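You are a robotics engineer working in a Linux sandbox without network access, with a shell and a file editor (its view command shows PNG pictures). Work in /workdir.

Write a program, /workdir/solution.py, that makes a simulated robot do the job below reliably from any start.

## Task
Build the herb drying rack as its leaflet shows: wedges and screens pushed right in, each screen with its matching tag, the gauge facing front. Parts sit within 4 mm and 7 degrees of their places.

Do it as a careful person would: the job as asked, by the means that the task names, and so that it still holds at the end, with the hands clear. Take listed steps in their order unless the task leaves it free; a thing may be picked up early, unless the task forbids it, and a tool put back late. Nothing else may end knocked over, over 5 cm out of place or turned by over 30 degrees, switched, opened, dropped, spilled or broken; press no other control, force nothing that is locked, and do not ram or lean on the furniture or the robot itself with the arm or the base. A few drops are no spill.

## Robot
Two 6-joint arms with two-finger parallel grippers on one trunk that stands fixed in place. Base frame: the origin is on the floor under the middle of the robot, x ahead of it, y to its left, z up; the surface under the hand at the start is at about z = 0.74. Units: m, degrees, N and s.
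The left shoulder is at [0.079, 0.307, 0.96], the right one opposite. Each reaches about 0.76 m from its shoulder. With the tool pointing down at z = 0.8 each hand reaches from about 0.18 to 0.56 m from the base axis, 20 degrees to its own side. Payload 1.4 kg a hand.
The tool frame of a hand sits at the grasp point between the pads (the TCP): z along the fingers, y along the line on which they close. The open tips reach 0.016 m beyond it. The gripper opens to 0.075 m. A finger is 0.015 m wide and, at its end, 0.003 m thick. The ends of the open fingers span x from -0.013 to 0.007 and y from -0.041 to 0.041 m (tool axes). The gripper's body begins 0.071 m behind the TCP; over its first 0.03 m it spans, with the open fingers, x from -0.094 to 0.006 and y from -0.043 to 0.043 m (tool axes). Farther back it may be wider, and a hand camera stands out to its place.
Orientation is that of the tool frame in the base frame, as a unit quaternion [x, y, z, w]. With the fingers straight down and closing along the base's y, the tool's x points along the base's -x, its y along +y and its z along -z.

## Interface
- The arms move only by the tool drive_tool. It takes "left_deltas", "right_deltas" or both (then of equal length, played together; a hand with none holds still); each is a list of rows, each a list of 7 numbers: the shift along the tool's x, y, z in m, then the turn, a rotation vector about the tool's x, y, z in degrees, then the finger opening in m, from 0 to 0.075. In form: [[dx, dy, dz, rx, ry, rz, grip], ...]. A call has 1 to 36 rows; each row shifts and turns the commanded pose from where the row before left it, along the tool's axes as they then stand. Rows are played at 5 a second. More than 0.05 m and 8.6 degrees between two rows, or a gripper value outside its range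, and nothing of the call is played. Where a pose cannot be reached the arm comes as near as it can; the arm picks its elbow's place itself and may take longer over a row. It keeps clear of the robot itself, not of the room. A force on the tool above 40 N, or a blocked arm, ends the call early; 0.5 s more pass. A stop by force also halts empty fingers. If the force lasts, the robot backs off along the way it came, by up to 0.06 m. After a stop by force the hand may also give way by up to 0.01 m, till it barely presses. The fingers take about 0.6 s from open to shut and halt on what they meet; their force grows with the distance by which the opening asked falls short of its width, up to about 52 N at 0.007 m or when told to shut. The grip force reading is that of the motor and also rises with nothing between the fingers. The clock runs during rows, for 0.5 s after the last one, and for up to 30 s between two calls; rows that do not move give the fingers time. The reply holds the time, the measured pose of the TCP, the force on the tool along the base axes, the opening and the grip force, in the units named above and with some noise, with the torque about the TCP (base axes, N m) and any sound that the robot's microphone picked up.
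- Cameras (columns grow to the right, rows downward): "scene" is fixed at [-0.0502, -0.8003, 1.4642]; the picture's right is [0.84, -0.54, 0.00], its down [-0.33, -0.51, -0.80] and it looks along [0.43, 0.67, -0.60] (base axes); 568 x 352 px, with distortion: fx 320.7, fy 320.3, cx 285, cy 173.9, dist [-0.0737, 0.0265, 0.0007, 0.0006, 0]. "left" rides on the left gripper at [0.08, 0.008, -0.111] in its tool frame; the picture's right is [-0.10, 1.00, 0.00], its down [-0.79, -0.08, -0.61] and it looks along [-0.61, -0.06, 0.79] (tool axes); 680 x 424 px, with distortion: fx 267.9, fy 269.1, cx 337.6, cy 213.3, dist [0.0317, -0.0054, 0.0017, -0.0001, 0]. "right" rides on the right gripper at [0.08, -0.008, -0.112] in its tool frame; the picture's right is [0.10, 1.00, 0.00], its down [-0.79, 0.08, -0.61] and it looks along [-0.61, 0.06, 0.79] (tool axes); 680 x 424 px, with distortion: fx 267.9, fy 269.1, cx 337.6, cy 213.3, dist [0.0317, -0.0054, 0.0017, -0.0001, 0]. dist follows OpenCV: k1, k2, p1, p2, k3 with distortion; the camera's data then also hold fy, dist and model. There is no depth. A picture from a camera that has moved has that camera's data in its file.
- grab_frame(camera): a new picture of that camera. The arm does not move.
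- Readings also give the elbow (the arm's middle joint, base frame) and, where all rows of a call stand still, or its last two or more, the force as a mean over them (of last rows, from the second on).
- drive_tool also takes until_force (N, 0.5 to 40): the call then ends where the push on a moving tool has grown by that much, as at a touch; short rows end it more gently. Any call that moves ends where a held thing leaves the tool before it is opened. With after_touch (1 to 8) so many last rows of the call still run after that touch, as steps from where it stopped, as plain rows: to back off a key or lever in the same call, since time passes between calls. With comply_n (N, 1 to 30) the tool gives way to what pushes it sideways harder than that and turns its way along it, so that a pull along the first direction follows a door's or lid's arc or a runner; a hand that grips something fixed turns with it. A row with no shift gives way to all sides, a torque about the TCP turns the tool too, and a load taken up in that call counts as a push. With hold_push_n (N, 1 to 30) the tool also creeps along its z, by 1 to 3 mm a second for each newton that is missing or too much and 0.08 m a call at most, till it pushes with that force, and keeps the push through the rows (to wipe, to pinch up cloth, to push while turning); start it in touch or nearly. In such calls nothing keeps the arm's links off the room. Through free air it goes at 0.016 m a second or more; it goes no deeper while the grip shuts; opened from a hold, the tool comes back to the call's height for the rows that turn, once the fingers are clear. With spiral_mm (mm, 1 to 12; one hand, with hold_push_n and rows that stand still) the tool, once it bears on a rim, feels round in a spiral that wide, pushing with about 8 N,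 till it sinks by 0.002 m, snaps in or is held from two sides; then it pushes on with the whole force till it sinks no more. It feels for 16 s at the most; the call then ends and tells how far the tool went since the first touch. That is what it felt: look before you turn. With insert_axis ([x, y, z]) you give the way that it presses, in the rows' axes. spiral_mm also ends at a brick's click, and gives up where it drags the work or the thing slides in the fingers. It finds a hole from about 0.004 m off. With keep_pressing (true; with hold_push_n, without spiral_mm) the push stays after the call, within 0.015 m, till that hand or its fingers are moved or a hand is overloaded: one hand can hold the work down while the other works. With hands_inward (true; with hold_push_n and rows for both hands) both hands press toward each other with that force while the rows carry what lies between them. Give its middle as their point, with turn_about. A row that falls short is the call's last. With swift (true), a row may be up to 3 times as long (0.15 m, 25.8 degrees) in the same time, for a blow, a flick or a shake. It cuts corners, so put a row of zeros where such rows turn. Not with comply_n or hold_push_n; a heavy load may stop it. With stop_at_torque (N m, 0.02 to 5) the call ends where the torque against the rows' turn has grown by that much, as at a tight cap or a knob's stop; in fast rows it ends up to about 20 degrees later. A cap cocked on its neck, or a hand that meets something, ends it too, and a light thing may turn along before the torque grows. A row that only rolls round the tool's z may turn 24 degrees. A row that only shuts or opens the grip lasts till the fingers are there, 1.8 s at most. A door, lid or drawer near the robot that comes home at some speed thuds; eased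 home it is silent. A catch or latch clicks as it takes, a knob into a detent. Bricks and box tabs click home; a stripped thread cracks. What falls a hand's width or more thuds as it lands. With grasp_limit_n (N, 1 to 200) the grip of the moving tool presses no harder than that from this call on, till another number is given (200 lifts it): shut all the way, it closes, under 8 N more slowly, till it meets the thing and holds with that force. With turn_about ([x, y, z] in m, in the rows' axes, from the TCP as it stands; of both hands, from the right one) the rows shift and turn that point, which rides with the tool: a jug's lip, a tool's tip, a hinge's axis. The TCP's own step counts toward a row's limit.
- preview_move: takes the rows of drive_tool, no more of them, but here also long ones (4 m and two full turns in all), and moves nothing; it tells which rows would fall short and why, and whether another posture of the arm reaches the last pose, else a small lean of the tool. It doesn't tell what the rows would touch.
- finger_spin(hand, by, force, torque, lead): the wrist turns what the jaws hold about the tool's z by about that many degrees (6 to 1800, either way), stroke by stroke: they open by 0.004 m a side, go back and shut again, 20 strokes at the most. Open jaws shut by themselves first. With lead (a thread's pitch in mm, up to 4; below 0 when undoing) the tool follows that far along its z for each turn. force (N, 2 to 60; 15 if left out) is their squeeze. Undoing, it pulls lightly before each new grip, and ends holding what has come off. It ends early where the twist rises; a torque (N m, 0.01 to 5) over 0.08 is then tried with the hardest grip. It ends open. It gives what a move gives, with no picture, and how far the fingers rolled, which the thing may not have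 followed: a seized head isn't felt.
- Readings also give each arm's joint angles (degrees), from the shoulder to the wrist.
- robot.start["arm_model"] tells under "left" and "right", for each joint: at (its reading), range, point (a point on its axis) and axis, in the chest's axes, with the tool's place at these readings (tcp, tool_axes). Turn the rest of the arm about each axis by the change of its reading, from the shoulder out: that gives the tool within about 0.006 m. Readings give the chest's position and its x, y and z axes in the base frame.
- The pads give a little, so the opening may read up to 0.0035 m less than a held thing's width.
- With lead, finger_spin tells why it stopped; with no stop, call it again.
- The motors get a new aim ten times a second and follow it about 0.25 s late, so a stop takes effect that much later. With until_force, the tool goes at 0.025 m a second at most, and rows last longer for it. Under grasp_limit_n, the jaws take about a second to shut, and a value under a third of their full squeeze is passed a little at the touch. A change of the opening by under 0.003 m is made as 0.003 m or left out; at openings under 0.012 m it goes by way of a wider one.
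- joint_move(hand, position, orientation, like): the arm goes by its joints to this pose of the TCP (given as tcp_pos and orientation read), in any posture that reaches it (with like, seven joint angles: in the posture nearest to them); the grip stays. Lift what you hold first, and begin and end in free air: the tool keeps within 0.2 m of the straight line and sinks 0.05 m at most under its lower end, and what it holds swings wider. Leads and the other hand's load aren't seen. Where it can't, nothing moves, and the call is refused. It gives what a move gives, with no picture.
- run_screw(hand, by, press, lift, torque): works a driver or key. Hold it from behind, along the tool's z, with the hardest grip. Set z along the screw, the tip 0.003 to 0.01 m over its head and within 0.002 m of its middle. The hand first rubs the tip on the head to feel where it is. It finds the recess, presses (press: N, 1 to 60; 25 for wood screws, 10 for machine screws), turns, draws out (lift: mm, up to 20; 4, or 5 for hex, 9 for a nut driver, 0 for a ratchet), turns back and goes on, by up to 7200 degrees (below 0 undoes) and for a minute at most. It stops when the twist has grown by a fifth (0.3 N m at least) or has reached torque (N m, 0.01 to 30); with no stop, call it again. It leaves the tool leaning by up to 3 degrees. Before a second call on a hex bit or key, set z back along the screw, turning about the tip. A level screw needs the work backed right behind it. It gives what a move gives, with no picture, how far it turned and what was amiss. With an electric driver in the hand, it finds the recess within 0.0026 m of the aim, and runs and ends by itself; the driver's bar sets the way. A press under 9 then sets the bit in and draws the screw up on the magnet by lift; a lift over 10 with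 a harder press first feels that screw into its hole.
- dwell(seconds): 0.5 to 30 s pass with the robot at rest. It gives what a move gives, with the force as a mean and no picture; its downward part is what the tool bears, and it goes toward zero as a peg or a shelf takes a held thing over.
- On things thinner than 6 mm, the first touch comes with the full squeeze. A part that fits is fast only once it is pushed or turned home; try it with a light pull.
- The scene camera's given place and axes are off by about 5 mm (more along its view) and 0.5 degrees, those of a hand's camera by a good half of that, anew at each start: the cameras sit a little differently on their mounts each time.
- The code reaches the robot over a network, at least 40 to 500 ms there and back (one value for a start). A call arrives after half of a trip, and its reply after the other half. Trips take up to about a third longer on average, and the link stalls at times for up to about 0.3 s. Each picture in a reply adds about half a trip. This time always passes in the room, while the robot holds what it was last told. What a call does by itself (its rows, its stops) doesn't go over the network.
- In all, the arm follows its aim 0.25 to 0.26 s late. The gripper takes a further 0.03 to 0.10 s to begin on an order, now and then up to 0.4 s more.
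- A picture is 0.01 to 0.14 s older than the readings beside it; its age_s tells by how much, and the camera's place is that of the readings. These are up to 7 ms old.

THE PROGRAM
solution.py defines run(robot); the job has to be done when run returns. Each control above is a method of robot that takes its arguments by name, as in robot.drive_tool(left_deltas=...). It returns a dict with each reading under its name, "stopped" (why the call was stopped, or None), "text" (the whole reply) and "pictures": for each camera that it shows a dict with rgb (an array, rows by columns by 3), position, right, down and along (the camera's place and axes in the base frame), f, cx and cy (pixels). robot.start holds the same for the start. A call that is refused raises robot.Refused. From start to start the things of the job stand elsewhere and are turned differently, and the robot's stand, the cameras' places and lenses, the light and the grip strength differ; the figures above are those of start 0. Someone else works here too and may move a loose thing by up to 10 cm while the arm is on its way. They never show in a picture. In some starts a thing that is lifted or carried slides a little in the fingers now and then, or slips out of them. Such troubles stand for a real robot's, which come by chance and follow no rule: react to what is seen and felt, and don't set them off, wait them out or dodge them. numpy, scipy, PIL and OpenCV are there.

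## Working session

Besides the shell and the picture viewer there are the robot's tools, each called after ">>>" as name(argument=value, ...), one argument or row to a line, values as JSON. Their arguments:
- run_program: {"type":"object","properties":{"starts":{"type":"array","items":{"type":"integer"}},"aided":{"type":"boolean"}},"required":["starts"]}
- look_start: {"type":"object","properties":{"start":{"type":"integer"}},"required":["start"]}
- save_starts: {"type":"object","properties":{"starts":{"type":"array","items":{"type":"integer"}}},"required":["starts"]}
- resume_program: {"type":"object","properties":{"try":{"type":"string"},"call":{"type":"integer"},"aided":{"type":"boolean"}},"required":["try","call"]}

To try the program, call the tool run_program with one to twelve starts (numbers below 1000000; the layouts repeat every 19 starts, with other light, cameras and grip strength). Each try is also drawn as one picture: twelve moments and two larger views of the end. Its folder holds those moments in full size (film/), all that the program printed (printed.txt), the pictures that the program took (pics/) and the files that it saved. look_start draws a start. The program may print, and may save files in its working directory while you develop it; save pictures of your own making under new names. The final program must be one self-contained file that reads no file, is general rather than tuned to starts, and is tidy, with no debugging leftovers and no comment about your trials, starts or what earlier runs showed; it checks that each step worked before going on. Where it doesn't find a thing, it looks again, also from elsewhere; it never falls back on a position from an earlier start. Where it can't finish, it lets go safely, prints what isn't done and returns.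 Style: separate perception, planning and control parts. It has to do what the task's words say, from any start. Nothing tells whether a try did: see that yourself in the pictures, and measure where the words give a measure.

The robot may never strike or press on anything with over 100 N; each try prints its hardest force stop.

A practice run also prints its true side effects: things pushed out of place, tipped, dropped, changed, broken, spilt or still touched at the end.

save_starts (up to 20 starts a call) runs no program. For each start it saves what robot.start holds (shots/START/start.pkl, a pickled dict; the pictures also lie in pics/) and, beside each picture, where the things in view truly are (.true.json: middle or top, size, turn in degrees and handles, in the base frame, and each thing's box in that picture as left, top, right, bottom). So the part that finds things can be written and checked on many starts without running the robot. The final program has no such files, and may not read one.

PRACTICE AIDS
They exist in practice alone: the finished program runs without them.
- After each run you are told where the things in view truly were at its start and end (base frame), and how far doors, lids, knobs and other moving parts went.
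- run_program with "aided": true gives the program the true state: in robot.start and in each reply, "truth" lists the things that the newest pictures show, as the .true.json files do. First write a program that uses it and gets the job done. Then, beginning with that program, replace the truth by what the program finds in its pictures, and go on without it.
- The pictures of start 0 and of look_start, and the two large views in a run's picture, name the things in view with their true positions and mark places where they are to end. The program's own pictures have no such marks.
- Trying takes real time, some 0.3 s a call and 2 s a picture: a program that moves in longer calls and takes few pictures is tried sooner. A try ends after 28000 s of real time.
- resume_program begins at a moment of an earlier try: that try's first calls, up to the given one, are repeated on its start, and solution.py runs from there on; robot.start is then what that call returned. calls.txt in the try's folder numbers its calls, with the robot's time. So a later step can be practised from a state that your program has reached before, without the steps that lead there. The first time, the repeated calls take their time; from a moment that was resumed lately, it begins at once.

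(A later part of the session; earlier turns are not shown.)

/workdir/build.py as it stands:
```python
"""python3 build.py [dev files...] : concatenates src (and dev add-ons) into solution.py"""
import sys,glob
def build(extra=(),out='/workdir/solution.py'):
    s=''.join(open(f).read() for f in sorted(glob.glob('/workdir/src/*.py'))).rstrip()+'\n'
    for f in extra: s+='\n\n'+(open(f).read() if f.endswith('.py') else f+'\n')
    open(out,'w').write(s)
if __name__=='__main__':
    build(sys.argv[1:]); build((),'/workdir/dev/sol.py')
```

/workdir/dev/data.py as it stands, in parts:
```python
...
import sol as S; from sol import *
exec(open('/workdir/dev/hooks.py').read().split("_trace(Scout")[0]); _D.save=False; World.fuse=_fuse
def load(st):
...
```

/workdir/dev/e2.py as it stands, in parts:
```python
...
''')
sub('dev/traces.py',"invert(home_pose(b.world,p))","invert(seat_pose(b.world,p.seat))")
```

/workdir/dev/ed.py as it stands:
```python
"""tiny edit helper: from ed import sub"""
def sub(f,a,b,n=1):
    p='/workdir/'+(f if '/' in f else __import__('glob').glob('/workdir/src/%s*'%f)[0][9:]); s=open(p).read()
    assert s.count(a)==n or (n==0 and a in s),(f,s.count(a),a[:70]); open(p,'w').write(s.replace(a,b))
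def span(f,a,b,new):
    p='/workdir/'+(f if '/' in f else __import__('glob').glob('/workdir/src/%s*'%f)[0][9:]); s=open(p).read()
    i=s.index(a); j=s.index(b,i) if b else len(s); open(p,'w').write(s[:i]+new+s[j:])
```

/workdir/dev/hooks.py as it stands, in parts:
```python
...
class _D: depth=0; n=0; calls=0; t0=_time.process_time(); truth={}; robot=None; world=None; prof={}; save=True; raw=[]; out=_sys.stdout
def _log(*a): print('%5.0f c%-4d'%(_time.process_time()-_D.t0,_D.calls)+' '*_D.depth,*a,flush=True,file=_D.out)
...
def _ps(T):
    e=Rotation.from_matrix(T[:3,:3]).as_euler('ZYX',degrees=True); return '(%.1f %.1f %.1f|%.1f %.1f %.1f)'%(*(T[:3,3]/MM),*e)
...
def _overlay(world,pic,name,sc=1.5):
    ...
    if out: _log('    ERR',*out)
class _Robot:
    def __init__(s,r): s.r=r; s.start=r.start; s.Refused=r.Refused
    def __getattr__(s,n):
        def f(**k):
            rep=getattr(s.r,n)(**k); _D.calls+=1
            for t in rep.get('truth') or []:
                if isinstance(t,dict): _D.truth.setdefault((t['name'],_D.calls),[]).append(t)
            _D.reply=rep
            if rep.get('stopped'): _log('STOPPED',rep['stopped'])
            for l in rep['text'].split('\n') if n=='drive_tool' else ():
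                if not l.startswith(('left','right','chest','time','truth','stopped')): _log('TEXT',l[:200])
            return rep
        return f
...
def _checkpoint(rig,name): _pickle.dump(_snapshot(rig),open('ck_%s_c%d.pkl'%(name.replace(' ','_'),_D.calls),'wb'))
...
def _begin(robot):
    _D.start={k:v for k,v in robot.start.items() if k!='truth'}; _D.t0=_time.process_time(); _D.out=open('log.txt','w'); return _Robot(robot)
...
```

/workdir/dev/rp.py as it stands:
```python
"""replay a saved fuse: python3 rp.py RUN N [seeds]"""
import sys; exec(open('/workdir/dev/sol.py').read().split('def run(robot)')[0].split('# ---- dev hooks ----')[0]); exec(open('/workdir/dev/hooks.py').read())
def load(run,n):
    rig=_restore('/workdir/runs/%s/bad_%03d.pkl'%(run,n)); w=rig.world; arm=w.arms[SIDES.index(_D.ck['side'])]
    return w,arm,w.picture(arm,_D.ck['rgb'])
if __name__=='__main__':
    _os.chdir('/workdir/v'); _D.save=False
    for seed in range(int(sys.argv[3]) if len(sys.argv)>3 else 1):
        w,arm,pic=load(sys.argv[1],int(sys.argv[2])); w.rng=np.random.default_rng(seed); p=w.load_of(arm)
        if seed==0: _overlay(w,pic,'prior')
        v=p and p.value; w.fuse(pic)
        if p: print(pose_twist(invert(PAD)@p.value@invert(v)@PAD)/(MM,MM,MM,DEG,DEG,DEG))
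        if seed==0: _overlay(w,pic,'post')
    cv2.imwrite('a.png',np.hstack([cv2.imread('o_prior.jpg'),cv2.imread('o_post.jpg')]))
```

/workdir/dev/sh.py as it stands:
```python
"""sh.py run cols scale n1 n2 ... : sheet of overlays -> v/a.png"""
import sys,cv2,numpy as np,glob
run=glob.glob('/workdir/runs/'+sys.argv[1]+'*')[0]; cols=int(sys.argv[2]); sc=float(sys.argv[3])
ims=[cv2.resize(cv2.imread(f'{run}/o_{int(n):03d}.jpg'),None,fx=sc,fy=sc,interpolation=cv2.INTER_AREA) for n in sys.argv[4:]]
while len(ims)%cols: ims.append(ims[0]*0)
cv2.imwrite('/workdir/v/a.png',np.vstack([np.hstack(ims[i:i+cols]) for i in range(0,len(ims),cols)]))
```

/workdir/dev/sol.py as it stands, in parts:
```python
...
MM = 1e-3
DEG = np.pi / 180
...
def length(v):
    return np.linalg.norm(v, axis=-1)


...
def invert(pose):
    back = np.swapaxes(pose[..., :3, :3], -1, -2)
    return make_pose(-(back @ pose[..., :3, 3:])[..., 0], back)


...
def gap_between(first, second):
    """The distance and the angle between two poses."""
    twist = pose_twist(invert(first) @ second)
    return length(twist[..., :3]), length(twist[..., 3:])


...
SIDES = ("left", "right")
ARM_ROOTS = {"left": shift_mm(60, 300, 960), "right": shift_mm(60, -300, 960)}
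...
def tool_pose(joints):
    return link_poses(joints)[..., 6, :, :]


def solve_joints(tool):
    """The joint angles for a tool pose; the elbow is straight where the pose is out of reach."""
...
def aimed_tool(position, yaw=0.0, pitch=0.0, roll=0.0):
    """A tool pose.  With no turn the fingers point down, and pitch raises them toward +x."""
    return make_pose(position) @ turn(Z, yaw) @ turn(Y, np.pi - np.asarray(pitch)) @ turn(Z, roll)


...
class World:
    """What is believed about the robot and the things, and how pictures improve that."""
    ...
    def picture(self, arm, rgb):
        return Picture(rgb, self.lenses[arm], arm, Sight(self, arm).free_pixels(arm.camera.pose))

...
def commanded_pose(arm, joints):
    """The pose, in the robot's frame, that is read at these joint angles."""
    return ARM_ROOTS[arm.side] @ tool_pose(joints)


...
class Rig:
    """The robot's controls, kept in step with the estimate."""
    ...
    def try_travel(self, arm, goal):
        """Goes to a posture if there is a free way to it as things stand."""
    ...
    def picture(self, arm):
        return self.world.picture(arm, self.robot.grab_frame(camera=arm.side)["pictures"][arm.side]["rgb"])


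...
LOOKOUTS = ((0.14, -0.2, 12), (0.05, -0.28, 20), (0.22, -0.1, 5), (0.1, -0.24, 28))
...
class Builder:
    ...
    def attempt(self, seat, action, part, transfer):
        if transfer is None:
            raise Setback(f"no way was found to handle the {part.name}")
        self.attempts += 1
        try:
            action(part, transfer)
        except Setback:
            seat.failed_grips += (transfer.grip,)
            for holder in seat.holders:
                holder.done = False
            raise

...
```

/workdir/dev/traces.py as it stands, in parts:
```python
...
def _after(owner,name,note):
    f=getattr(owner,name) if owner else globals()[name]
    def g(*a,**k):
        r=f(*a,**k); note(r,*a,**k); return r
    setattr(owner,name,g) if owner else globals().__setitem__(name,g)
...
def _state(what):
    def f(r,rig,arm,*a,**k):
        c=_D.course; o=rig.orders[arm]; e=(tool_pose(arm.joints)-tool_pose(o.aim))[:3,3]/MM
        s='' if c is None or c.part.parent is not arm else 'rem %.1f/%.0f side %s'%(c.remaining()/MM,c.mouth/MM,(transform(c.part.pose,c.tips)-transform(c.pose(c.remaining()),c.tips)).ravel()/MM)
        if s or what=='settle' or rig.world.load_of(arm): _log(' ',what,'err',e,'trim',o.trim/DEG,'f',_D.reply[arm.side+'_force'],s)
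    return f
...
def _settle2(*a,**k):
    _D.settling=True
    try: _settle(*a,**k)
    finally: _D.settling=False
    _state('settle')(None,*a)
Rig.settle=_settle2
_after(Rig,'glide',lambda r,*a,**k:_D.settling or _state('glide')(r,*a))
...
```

View /workdir/v/a.png

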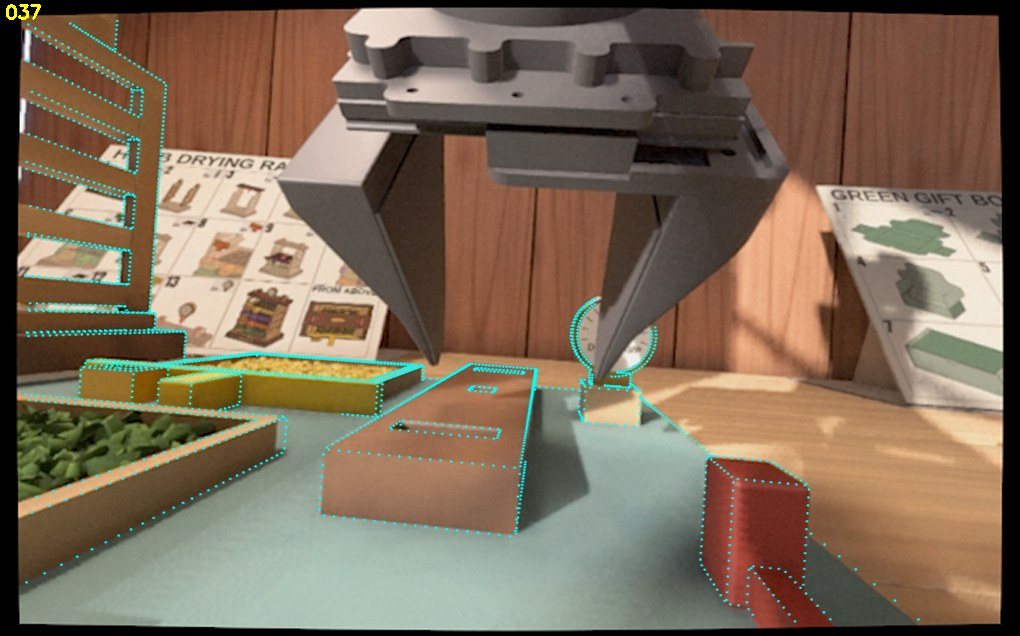

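```bash
cd /workdir && grep -a -A6 "take top bar" runs/021_start0/log.txt runs/029_start1/log.txt runs/029_start3/log.txt | cut -d- -f2- | cut -c1-150 | grep -a "settle\|width"; cd dev; cat > e4.py <<'E'
from ed import *
sub('dev/traces.py','''    finally: _D.settling=False
    _state('settle')(None,*a)
''','''    except Setback:
        _state('settle FAILED')(None,*a); _overlay(a[0].world,a[0].picture(a[1]),'%03d_stuck'%_D.n); raise
    finally: _D.settling=False
    _state('settle')(None,*a)
''')
E
PYTHONPATH=. python3 e4.py; cd ..; ls runs/029_start2/*.pkl; ./db '029_start2/ck_02*' "Builder.persist.__defaults__=(1,);Builder.clear_hands=lambda s:0"
```

```text
    7 c93      settle err [ 0.5 -0.   0. ] trim [ 0.1  0.2 -0.3  0.1 -0.3 -0. ] f [-0.1, -0.9, -0.1] 
    7 c94      width 47.4 force 52
    7 c96      settle err [ 0.1 -0.1  0.2] trim [ 0.  -0.1 -0.3 -0.2 -0.  -0. ] f [1.1, -1.1, -1.3] 
   39 c100     settle err [0.1 0.4 0.3] trim [-0.   0.3 -0.2 -0.2 -0.   0.2] f [-0.5, 0.8, 1.0] 
   39 c101     width 47.3 force 60
   39 c102     settle err [-0.2  1.4 -3.7] trim [-0.   0.3 -0.2 -0.2 -0.   0.2] f [0.7, -1.6, -3.2] 
   45 c112     settle err [ 0.9  0.3 -0. ] trim [-0.1  0.4 -0.5  0.1  0.2 -0.2] f [-1.5, 0.9, 0.4] 
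   45 c113     width 47.6 force 55
   45 c115     settle err [1.1 0.2 0.4] trim [-0.  -0.4  0.1 -0.3  0.   0.1] f [0.8, -0.2, -1.8] 
runs/029_start2/ck_00_c49.pkl
runs/029_start2/ck_01_c81.pkl
runs/029_start2/ck_02_c114.pkl
runs/029_start2/ck_round_c277.pkl
runs/029_start2/start.pkl
CK='/workdir/runs/029_start2/ck_02_c114.pkl';STEPS=14;Builder.persist.__defaults__=(1,);Builder.clear_hands=lambda s:0
```

>>> resume_program(
  try="029_start2",
  call=114,
  aided=true,
)

```text
start 2: the program ran to its end; ended at 283 s after 13 calls; force stops 0; side effects: dr gauge is still touched; picture: runs/030_start2/film.png
truly, at the start (base frame, m): side frame middle [0.488, 0.34, 0.872], turned -85.0 degrees; side frame middle [0.493, 0.288, 0.872], turned 95.0 degrees; top bar middle [0.516, -0.381, 0.76], turned 5.0 degrees; wedge key middle [0.296, -0.387, 0.764], turned 51.0 degrees; wedge key middle [0.402, -0.463, 0.764], turned 6.0 degrees; humidity gauge middle [0.552, -0.443, 0.788], turned -85.0 degrees; nettle screen middle [0.377, -0.269, 0.76], turned -85.0 degrees; nettle tag middle [0.289, 0.264, 0.771], turned -85.0 degrees; calendula screen middle [0.498, 0.154, 0.76], turned -85.0 degrees; calendula tag middle [0.283, 0.326, 0.771], turned -85.0 degrees; lavender screen middle [0.338, 0.139, 0.76], turned -85.0 degrees; lavender tag middle [0.359, 0.271, 0.771], turned -85.0 degrees; chamomile screen middle [0.536, -0.254, 0.76], turned -85.0 degrees; chamomile tag middle [0.353, 0.333, 0.771], turned -85.0 degrees; teal work board middle [0.435, -0.058, 0.757], turned -85.0 degrees; rack base middle [0.51, -0.05, 0.765], turned -85.0 degrees
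truly, at the end (base frame, m): side frame middle [0.503, 0.019, 0.876], turned -85.0 degrees; side frame middle [0.517, -0.12, 0.876], turned 95.0 degrees; top bar middle [0.516, -0.381, 0.76], turned 5.0 degrees; wedge key middle [0.296, -0.387, 0.764], turned 51.0 degrees; wedge key middle [0.402, -0.463, 0.764], turned 6.0 degrees; humidity gauge middle [0.555, -0.443, 0.789], turned -85.0 degrees; nettle screen middle [0.377, -0.269, 0.76], turned -85.0 degrees; nettle tag middle [0.289, 0.264, 0.771], turned -85.0 degrees; calendula screen middle [0.498, 0.154, 0.76], turned -85.0 degrees; calendula tag middle [0.283, 0.326, 0.771], turned -85.0 degrees; lavender screen middle [0.338, 0.139, 0.76], turned -85.0 degrees; lavender tag middle [0.359, 0.271, 0.771], turned -85.0 degrees; chamomile screen middle [0.536, -0.254, 0.76], turned -85.0 degrees; chamomile tag middle [0.353, 0.333, 0.771], turned -85.0 degrees; rack base middle [0.51, -0.05, 0.765], turned -85.0 degrees; teal work board middle [0.435, -0.058, 0.757], turned -85.0 degrees
Setback: the right hand doesn't get to its place
UNDONE ['right frame'] 0
```

```bash
cd /workdir && grep -a "plan\|FAILED" runs/030_start2/log.txt | cut -c1-170; ls runs/030_start2; cp runs/030_start2/o_037_stuck.jpg v/a.jpg; sed -n 84,155p src/30_arm.py; grep -n "def gauge_shape" -A14 src/20_shapes.py
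```

```text
   11 c114  plan top bar r48 c2.26 (45.0 -330.0 22.1|0.1 -20.2 0.2) > (-97.3 18.8 22.0|-58.9 -20.0 -0.0) short 0
   13 c127  {'choose': (1, 11), 'plan_path': (1, 0), 'picture': (2, 0), 'fuse': (1, 1), 'take': (1, 2), 'next_move': (1, 13)}
calls.txt
ck_02_c114.pkl
ck_round_c127.pkl
film
film.png
log.txt
o_037.jpg
o_037_stuck.jpg
pics
printed.txt
solution.py
start.pkl
    slack = np.tanh(torques / 0.03)
    slack[..., 0] = heading_drift
    return np.stack([np.ones_like(torques), torques, slack, np.ones_like(torques)], -2)


# A finger's sections from the tip back, in the tool's axes: z, the back edge's x, and the thickness.
FINGER_SECTIONS = np.array([[16, -4, 2.5], [0, -19, 4.5], [-10, -28, 6.5], [-20, -38, 10], [-32, -50, 15.5],
                            [-41, -63, 19.5], [-48, -80, 22], [-52, -96, 23], [-70, -96, 28]]) * MM
FINGER_FRONT = 7 * MM
PAD_SPOTS = np.array([[-1, 0, 11], [-3, 0, 6], [-5, 0, 1]]) * MM
PAD = make_pose(PAD_SPOTS[1])
HAND_BODY = block((-96, 8), 84, (-90, -61))[0]


def finger_corners(sections):
    """Corners of the finger on the side of +y, with the hand shut."""
    return np.array([(x, y, z) for z, back, thickness in sections
                     for x in (FINGER_FRONT, back) for y in (0, thickness)])


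def finger_points():
    points = []
    for z in np.array([16, 12, 8, 4, 0, -5, -10, -16, -22, -29, -36, -43, -48, -52, -61, -70]) * MM:
        back, thickness = (np.interp(-z, -FINGER_SECTIONS[:, 0], FINGER_SECTIONS[:, i]) for i in (1, 2))
        count = min(2 + int((FINGER_FRONT - back) / (6 * MM)), 7)
        points += [(x, y, z) for x in np.linspace(FINGER_FRONT, back, count) for y in (0, thickness)]
        points += [(x, thickness / 2, z) for x in (FINGER_FRONT, back) if thickness > 8 * MM]
    return np.array(points)


FINGER_POINTS = finger_points()
FINGER_HULLS = [finger_corners(FINGER_SECTIONS[:4]), finger_corners(FINGER_SECTIONS[3:6]),
                finger_corners(FINGER_SECTIONS[5:])]


def sphere_row(start, end, count, radius):
    return np.column_stack([np.linspace(start, end, count), np.full(count, radius)]) * MM


# Spheres that cover the rest of the arm, as x, y, z and radius, by the index of their link.
ARM_SPHERES = {
    0: sphere_row((0, 0, -75), (15, 0, 0), 3, 55),
    1: sphere_row((0, 0, 50), (0, 0, 264), 6, 45),
    2: sphere_row((10, 0, 50), (245, 0, 60), 8, 38),
    3: np.vstack([sphere_row((25, 0, 0), (50, 0, 5), 2, 36), sphere_row((74, 0, 47), (74, 0, 70), 2, 36)]),
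    6: np.vstack([*(sphere_row((-86, y, -78), (-3, y, -78), 6, 13) for y in (-32, -11, 11, 32)),
                  sphere_row((-44, 0, -105), (-44, 0, -175), 5, 31), sphere_row((-83, -9, -97), (-83, 9, -97), 2, 16),
                  sphere_row((-10, 0, -121), (70, 0, -121), 9, 9), sphere_row((88, -9, -121), (88, 9, -121), 2, 17)]),
}
HAND_LUMPS = np.array([[0, 0, 4, 20], [-8, 0, -20, 34], [-10, 0, -65, 46], [-65, 0, -70, 46], [-44, 0, -125, 36],
                       [-44, 0, -170, 40], [30, 0, -121, 18], [82, 0, -121, 27]]) * MM
HAND_BODY_SPHERE = ARM_SPHERES[6][0, 3]
SPHERE_RADII = np.concatenate([spheres[:, 3] for spheres in ARM_SPHERES.values()])
SPHERE_LINKS = np.concatenate([np.full(len(spheres), link) for link, spheres in ARM_SPHERES.items()])


def sphere_centres(poses):
    return np.concatenate([transform(poses[..., link, :, :], spheres[:, :3])
                           for link, spheres in ARM_SPHERES.items()], -2)


def both_fingers(points, opening):
    """Points of one finger, placed on both fingers at an opening."""
    one = points + opening / 2 * Y
    return np.vstack([one, one * (1, -1, 1)])


def aimed_tool(position, yaw=0.0, pitch=0.0, roll=0.0):
    """A tool pose.  With no turn the fingers point down, and pitch raises them toward +x."""
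    return make_pose(position) @ turn(Z, yaw) @ turn(Y, np.pi - np.asarray(pitch)) @ turn(Z, roll)


247:def gauge_shape():
248-    """The gauge: its dial looks along -x."""
249-    middle, radius, depth = 40, 22, 14
250-    angles = np.arange(0, 360, 5) * DEG
251-    spokes = np.column_stack([0 * angles, np.cos(angles), np.sin(angles)])
252-    tangents = np.cross(X, spokes)
253-    arcs = np.arange(len(angles)) // 9
254-    edges = [Samples((middle * Z + x * X + r * spokes) * MM, out * spokes + np.sign(x) * X, tangents, 1000 * number + arcs)
255-             for number, (x, r, out) in enumerate(((-6.8, 21.8, 1), (6.8, 21.8, 1), (-7.1, 19.4, 0)), 1)]
256-    faces = []
257-    for side in (-1, 1):
258-        hub = np.array([side * depth / 2, 0, middle]) * MM
259-        discs = np.vstack([hub + r * MM * spokes[::step] for r, step in ((5, 9), (10, 4), (15, 3))])
260-        normals = np.tile(side * X, (len(discs), 1))
261-        faces.append(Samples(discs, normals, normals, np.full(len(discs), "dial" if side < 0 else "brass")))
```

View /workdir/v/a.jpg

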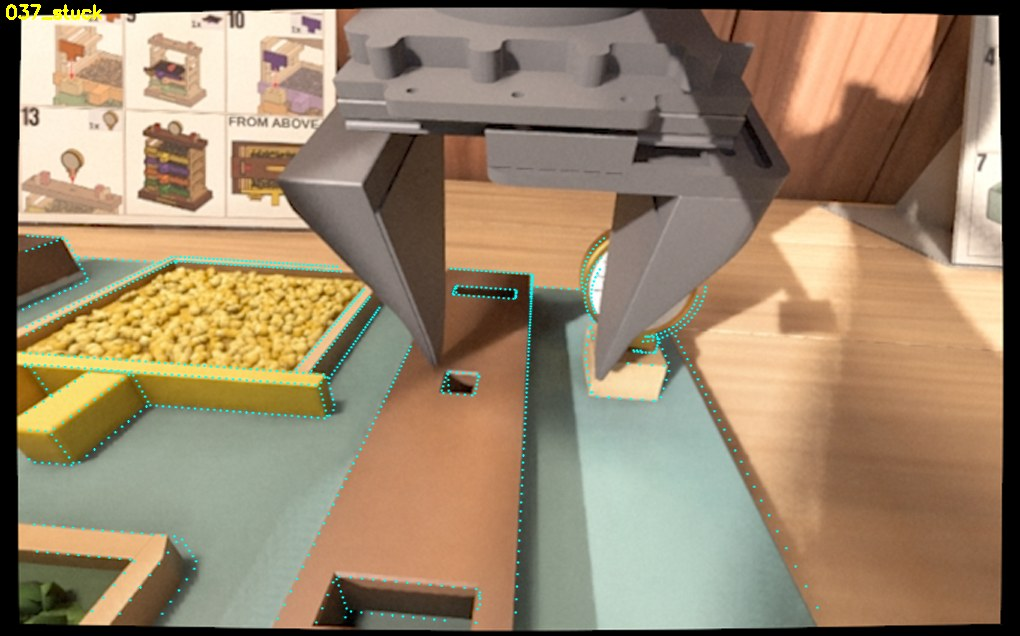

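```bash
cd /workdir && cat > dev/t21.py <<'E'
import sys,glob,re
exec(open('/workdir/dev/rp.py').read().split("if __name__")[0])
for r in sys.argv[1:]:
  for f in sorted(glob.glob('/workdir/runs/%s/ck_*.pkl'%r),key=lambda f:int(re.findall(r'_c(\d+)',f)[0])):
    d=_pickle.load(open(f,'rb')); s=''
    for j,h,o,c,g in d['arms']: s+=' | '+str((tool_pose(j)-tool_pose(c['aim']+c['lead']))[:3,3]/MM)+' %.1f'%(gap_between(tool_pose(j),tool_pose(c['aim']+c['lead']))[1]/DEG)
    print(f.split('runs/')[1],s)
E
python3 dev/t21.py 029_start1 029_start2 029_start3 029_start6; head -3 runs/029_start2/calls.txt; grep -a TEXT runs/029_start*/log.txt | cut -c1-200 | head
```

```text
029_start1/ck_00_c40.pkl  | [ 1.2 -0.1 -2.1] 0.3 | [ 0.3  1.8 -1. ] 0.5
029_start1/ck_01_c69.pkl  | [ 1.5 -0.1 -3.1] 0.4 | [-0.4  1.3 -3.1] 0.7
029_start1/ck_02_c95.pkl  | [-1.3  1.   2.6] 0.3 | [1.5 0.5 1.9] 0.5
029_start1/ck_03_c119.pkl  | [0.6 1.1 1.3] 0.3 | [-0.9 -0.3 -0.2] 0.3
029_start1/ck_round_c589.pkl  | [ 0.1 -1.1  0.9] 0.4 | [-1.6 -0.9 -3.8] 0.5
029_start2/ck_00_c49.pkl  | [ 0.  -0.6 -1. ] 0.3 | [ 12.9 -21.7   1.2] 2.2
029_start2/ck_01_c81.pkl  | [ 2.9 -0.4 -4.8] 0.5 | [ 13.2 -20.7   3.4] 1.9
029_start2/ck_02_c114.pkl  | [ 2.   0.3 -3. ] 0.3 | [ 12.1 -21.    5.6] 1.9
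029_start2/ck_round_c277.pkl  | [-0.4  0.8 -1.8] 0.2 | [ 18.9 -22.4  10.6] 3.1
029_start3/ck_00_c43.pkl  | [-0.4  0.9  0. ] 0.2 | [-0.3  1.  -2.4] 0.5
029_start3/ck_01_c73.pkl  | [ 0.6  0.8 -2.8] 0.2 | [-0.6  0.9 -3.3] 0.5
029_start3/ck_02_c107.pkl  | [ 2.  -0.1 -1.4] 0.2 | [-1.3 -0.9 -3.3] 0.5
029_start3/ck_03_c151.pkl  | [0.5 0.2 1. ] 0.2 | [ 0.7 -0.6  0.7] 0.3
029_start3/ck_path63_c169.pkl  | [0.6 0.2 1. ] 0.2 | [-2.8 -0.7  1.6] 0.1
029_start3/ck_04_c197.pkl  | [1.6 0.4 1.9] 0.3 | [ 1.5 -1.6 -1.5] 0.6
029_start3/ck_round_c492.pkl  | [ 0.3  2.1 -0.5] 0.8 | [ 2.1 -0.4 -3.7] 0.4
029_start6/ck_00_c60.pkl  | [ 0.4 -0.1  2.1] 0.5 | [ 12.  -19.7  -4. ] 1.4
029_start6/ck_01_c86.pkl  | [ 1.5  0.7 -3.7] 0.2 | [  8.3 -18.1   0.7] 1.3
029_start6/ck_02_c117.pkl  | [-1.  -1.7  0.3] 0.6 | [  9.7 -18.    3.5] 1.5
029_start6/ck_round_c278.pkl  | [ 0.8 -2.4  2. ] 0.5 | [ 10.5 -18.7   7. ] 1.1
1 2.3 s drive_tool
2 4.8 s drive_tool
3 5.1 s grab_frame
```

```bash
cd /workdir && cat >> dev/traces.py <<'E'
_D.off={}
def _drift(r,rig,arm,*a,**k):
    o=rig.orders[arm]; e=(tool_pose(arm.joints)-tool_pose(o.aim))[:3,3]/MM
    if length(e)>9 and length(e-_D.off.get(arm.side,0))>9: _log('DRIFT',arm.side,e,'aim',o.aim/DEG,'is',arm.joints/DEG,_ps(commanded_pose(arm,o.aim))); _D.off[arm.side]=e; _checkpoint(rig,'drift')
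_after(Rig,'try_travel',_drift)
E
cd dev; cat > e5.py <<'E'
from ed import *
sub('dev/hooks.py',"if not l.startswith(('left','right','chest','time','truth','stopped'))","if l.split(':')[0] not in _KEYS")
sub('dev/hooks.py',"class _Robot:","_KEYS={'time','truth','stopped','chest position','chest axes'}|{s+'_'+k for s in SIDES for k in ('tcp_pos','orientation','force','moment','grip_width','finger_force','joint angles','elbow')}\nclass _Robot:")
sub('dev/traces.py',"what=='settle'","what.startswith('settle')")
E
PYTHONPATH=. python3 e5.py; cd ..; ./db - "STEPS=0"
```

```text
CK=None;STEPS=14;STEPS=0
```

>>> run_program(
  starts=[2],
  aided=true,
)

```text
start 2: the program ran to its end; ended at 109 s after 40 calls; force stops 0; side effects: none; picture: runs/031_start2/film.png
truly, at the start (base frame, m): side frame middle [0.488, 0.34, 0.872], turned -85.0 degrees; side frame middle [0.493, 0.288, 0.872], turned 95.0 degrees; top bar middle [0.516, -0.381, 0.76], turned 5.0 degrees; wedge key middle [0.296, -0.387, 0.764], turned 51.0 degrees; wedge key middle [0.402, -0.463, 0.764], turned 6.0 degrees; humidity gauge middle [0.552, -0.443, 0.788], turned -85.0 degrees; nettle screen middle [0.377, -0.269, 0.76], turned -85.0 degrees; nettle tag middle [0.289, 0.264, 0.771], turned -85.0 degrees; calendula screen middle [0.498, 0.154, 0.76], turned -85.0 degrees; calendula tag middle [0.283, 0.326, 0.771], turned -85.0 degrees; lavender screen middle [0.338, 0.139, 0.76], turned -85.0 degrees; lavender tag middle [0.359, 0.271, 0.771], turned -85.0 degrees; chamomile screen middle [0.536, -0.254, 0.76], turned -85.0 degrees; chamomile tag middle [0.353, 0.333, 0.771], turned -85.0 degrees; teal work board middle [0.435, -0.058, 0.757], turned -85.0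 degrees; rack base middle [0.51, -0.05, 0.765], turned -85.0 degrees
truly, at the end (base frame, m): side frame middle [0.488, 0.34, 0.872], turned -85.0 degrees; side frame middle [0.493, 0.288, 0.872], turned 95.0 degrees; top bar middle [0.516, -0.381, 0.76], turned 5.0 degrees; wedge key middle [0.296, -0.387, 0.764], turned 51.0 degrees; wedge key middle [0.402, -0.463, 0.764], turned 6.0 degrees; humidity gauge middle [0.552, -0.443, 0.788], turned -85.0 degrees; nettle screen middle [0.377, -0.269, 0.76], turned -85.0 degrees; calendula screen middle [0.498, 0.154, 0.76], turned -85.0 degrees; lavender screen middle [0.338, 0.139, 0.76], turned -85.0 degrees; chamomile screen middle [0.536, -0.254, 0.76], turned -85.0 degrees; teal work board middle [0.435, -0.058, 0.757], turned -85.0 degrees; rack base middle [0.51, -0.05, 0.765], turned -85.0 degrees; plantain salve tin middle [0.419, -0.692, 0.749], turned -85.0 degrees; wrapped soap middle [0.581, -0.707, 0.749], turned -1.0 degrees; herb drying rack leaflet middle [0.766, 0.01, 0.873], turned -78.0 degrees
```

```bash
cd /workdir && grep -a "TEXT\|DRIFT" runs/031_start2/log.txt | cut -c1-250 | grep -av "mean" | head -20; grep -a TEXT runs/031_start2/log.txt | head -2
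```

```text
    0 c1     TEXT left joints allow a turn about the tool's z of: [160.0, -80.0]
    0 c2     TEXT right joints allow a turn about the tool's z of: [100.0, -150.0]
    1 c5     TEXT left joints allow a turn about the tool's z of: [170.0, -70.0]
    2 c7     TEXT right joints allow a turn about the tool's z of: [60.0, -180.0]
    3 c9     TEXT left joints allow a turn about the tool's z of: [160.0, -70.0]
    4 c11    TEXT left joints allow a turn about the tool's z of: [120.0, -120.0]
    5 c13    TEXT left joints allow a turn about the tool's z of: [100.0, -150.0]
    6 c15    TEXT right joints allow a turn about the tool's z of: [200.0, -30.0]
    7 c17    TEXT right joints allow a turn about the tool's z of: [20.0, -210.0]
    8 c19     TEXT right joints allow a turn about the tool's z of: [40.0, -200.0]
   10 c21     TEXT left joints allow a turn about the tool's z of: [110.0, -130.0]
   11 c23     TEXT left joints allow a turn about the tool's z of: [60.0, -180.0]
   13 c25     TEXT right joints allow a turn about the tool's z of: [110.0, -130.0]
   14 c27     TEXT right joints allow a turn about the tool's z of: [40.0, -200.0]
   16 c29     TEXT right joints allow a turn about the tool's z of: [130.0, -110.0]
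   17 c31     TEXT right joints allow a turn about the tool's z of: [180.0, -60.0]
   19 c33     TEXT right joints allow a turn about the tool's z of: [80.0, -150.0]
   20 c35     TEXT right joints allow a turn about the tool's z of: [0.0, -230.0]
   21 c37     TEXT right joints allow a turn about the tool's z of: [130.0, -110.0]
   22 c39     TEXT right joints allow a turn about the tool's z of: [110.0, -130.0]
    0 c1     TEXT left joints allow a turn about the tool's z of: [160.0, -80.0]
    0 c2     TEXT right joints allow a turn about the tool's z of: [100.0, -150.0]
```

```bash
cd /workdir && head -14 runs/029_start2/log.txt | cut -c1-150; head -16 runs/029_start6/log.txt | cut -c1-150; cd dev; cat > e6.py <<'E'
from ed import *
sub('dev/hooks.py',"'joint angles','elbow')","'joint angles','elbow')}|{s+\" joints allow a turn about the tool's z of\" for s in SIDES")
E
PYTHONPATH=. python3 e6.py; cat > x1.py <<'E'
def run(robot):
    robot=_begin(robot); world=World(robot.start); rig=Rig(robot,world)
    for *sideways,pitch in LOOKOUTS+LOOKOUTS[:1]:
        goals=[solve_joints(invert(ARM_ROOTS[arm.side]) @ aimed_tool((0.3, y, 1.05), 0.0, pitch * DEG)) for arm, y in zip(world.arms, sideways)]
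        for arm, goal in [*zip(world.arms, goals)] * 2:
            if length(goal - arm.joints) > 3 * DEG: _log(arm.side,sideways,rig.try_travel(arm, goal),goal/DEG,arm.joints/DEG)
E
cd ..; python3 build.py dev/hooks.py dev/traces.py dev/x1.py
```

```text
    0 c0    find_board 
    1 c3     pic 1 left OK 0.55 
    1 c4     pic 2 right OK 0.84 
    1 c7     pic 3 left OK 0.60 
    2 c8     pic 4 right OK 0.52 
    2 c12    pic 5 left OK 0.80 
    2 c13    pic 6 right OK 0.71 
    3 c13   scan 
    3 c15    pic 7 right OK 0.85 
    4 c17    pic 8 left OK 0.69 
    5 c19    pic 9 left OK 0.86 
    5 c21    pic 10 right OK 0.57 
    6 c23    pic 11 right OK 0.78 
    7 c25    pic 12 right OK 0.71 
    0 c0    find_board 
    1 c3     pic 1 left OK 0.74 
    1 c4     pic 2 right OK 0.53 
    1 c7     pic 3 left OK 0.61 
    2 c8     pic 4 right UNMATCHED 0.44 
    2 c12    pic 5 left OK 0.64 
    3 c13    pic 6 right OK 0.58 
    3 c17    pic 7 left OK 0.72 
    4 c18    pic 8 right UNMATCHED 0.43 
    4 c18    !! Setback the work board was not found
    4 c18   recover 
    4 c19   find_board 
    4 c23    pic 9 left OK 0.77 
    4 c24    pic 10 right OK 0.63 
    4 c24   scan 
    5 c26    pic 11 right OK 0.59 
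```

>>> run_program(
  starts=[6],
  aided=true,
)

```text
start 6: the program ran to its end; ended at 29 s after 13 calls; force stops 0; side effects: none; picture: runs/032_start6/film.png
truly, at the start (base frame, m): side frame middle [0.525, 0.359, 0.872], turned -90.0 degrees; side frame middle [0.525, 0.307, 0.872], turned 90.0 degrees; top bar middle [0.488, -0.362, 0.76], turned 0.0 degrees; wedge key middle [0.282, -0.051, 0.764], turned -177.0 degrees; wedge key middle [0.363, -0.459, 0.764], turned -5.0 degrees; humidity gauge middle [0.519, -0.427, 0.788], turned -90.0 degrees; nettle screen middle [0.36, -0.238, 0.76], turned -90.0 degrees; nettle tag middle [0.32, 0.301, 0.771], turned -90.0 degrees; calendula screen middle [0.518, 0.173, 0.76], turned -90.0 degrees; calendula tag middle [0.32, 0.363, 0.771], turned -90.0 degrees; lavender screen middle [0.358, 0.172, 0.76], turned -90.0 degrees; lavender tag middle [0.39, 0.301, 0.771], turned -90.0 degrees; chamomile screen middle [0.52, -0.237, 0.76], turned -90.0 degrees; chamomile tag middle [0.39, 0.363, 0.771], turned -90.0 degrees; teal work board middle [0.437, -0.032, 0.757], turned -90.0 degrees; rack base middle [0.512, -0.032, 0.765], turned -90.0 degrees
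truly, at the end (base frame, m): side frame middle [0.525, 0.359, 0.872], turned -90.0 degrees; side frame middle [0.525, 0.307, 0.872], turned 90.0 degrees; top bar middle [0.488, -0.362, 0.76], turned 0.0 degrees; wedge key middle [0.282, -0.051, 0.764], turned -177.0 degrees; wedge key middle [0.363, -0.459, 0.764], turned -5.0 degrees; humidity gauge middle [0.519, -0.427, 0.788], turned -90.0 degrees; nettle screen middle [0.36, -0.238, 0.76], turned -90.0 degrees; nettle tag middle [0.32, 0.301, 0.771], turned -90.0 degrees; calendula screen middle [0.518, 0.173, 0.76], turned -90.0 degrees; calendula tag middle [0.32, 0.363, 0.771], turned -90.0 degrees; lavender screen middle [0.358, 0.172, 0.76], turned -90.0 degrees; lavender tag middle [0.39, 0.301, 0.771], turned -90.0 degrees; chamomile screen middle [0.52, -0.237, 0.76], turned -90.0 degrees; chamomile tag middle [0.39, 0.363, 0.771], turned -90.0 degrees; teal work board middle [0.437, -0.032, 0.757], turned -90.0 degrees; rack base middle [0.512, -0.032, 0.765], turned -90.0 degrees
```

```bash
cd /workdir && cut -c1-250 runs/032_start6/log.txt
```

```text
    0 c1    left [0.14, -0.2] True [-32.8   4.5  -7.2  82.6   6.5 -32.2] [-32.7   4.5  -7.4  82.8   6.1 -32.2]
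    0 c2    right [0.14, -0.2] True [21.9 -1.9 -0.6 81.3 -4.5 21.5] [21.8 -1.4 -0.6 81.1 -4.1 21.6]
    0 c3    left [0.05, -0.28] True [-48.1  12.7 -16.4  80.   14.7 -46.3] [-47.8  12.6 -16.4  80.   14.5 -46. ]
    0 c4    right [0.05, -0.28] True [  5.1 -13.3  10.   73.4  -1.7   4.8] [  5.2 -13.    9.8  73.5  -2.    4.9]
    0 c5    left [0.22, -0.1] True [-16.5   2.7  -4.9  87.4   1.4 -16.5] [-16.5   2.6  -4.9  87.3   1.6 -16.6]
    0 c6    TEXT right hand out of reach, approached as far as the arm can: row 8 (row 8: joint 4 at its end (1 is at the shoulder); short by 0.008 m and 1.0 degrees)
    0 c6    DRIFT right [  5.9 -24.2   0.6] aim [ 36.6  15.6 -20.1  90.5  -3.   36.5] is [ 32.6  11.6 -15.3  87.7  -2.7  32.4] (300.0 -100.0 1050.0|180.0 5.0 180.0)
    0 c6    right [0.22, -0.1] True [ 36.6  15.6 -20.1  90.5  -3.   36.5] [ 32.6  11.6 -15.3  87.7  -2.7  32.4]
    0 c7    right [0.22, -0.1] True [ 36.6  15.6 -20.1  90.5  -3.   36.5] [ 32.7  11.3 -14.9  87.4  -2.6  32.4]
    0 c8    left [0.1, -0.24] True [-44.9  -1.5   0.8  70.   19.3 -41.3] [-44.6  -1.4   0.9  70.1  18.8 -41. ]
    0 c9    right [0.1, -0.24] True [ 16.6 -18.8  15.6  66.2  -7.7  14.8] [ 10.1 -20.4  17.6  63.7  -4.1   9.2]
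    0 c10   right [0.1, -0.24] True [ 16.6 -18.8  15.6  66.2  -7.7  14.8] [  9.6 -20.6  17.8  63.6  -3.6   8.8]
    1 c11   left [0.14, -0.2] True [-32.8   4.5  -7.2  82.6   6.5 -32.2] [-32.9   4.1  -6.7  82.2   6.8 -32.4]
    1 c12   right [0.14, -0.2] True [21.9 -1.9 -0.6 81.3 -4.5 21.5] [16.7 -4.2  2.2 78.8 -3.  16.5]
    1 c13   right [0.14, -0.2] True [21.9 -1.9 -0.6 81.3 -4.5 21.5] [16.7 -4.1  2.  78.9 -3.  16.4]
```

```bash
cd /workdir && python3 dev/sh.py 029_start6 2 0.65 1 2 4 6; cp v/a.png v/b.png; sed -n 1,30p src/30_arm.py | grep -n "LIMIT\|RANGE" ; grep -n "def joint_room" -A4 src/30_arm.py
```

```text
10:JOINT_LIMITS = np.array([[-148, 148], [-88, 118], [-88, 85], [-88, 88], [-88, 88], [-118, 118]]) * DEG
46:def joint_room(joints):
47-    """How far the joints are from their stops and the elbow from being stretched."""
48-    stops = np.minimum(joints - JOINT_LIMITS[:, 0], JOINT_LIMITS[:, 1] - joints).min(-1)
49-    return np.minimum(stops, (joints[..., 2] + np.arctan2(LINKS[3, 0], LINKS[3, 2])) / 2 - 4 * DEG)
50-
```

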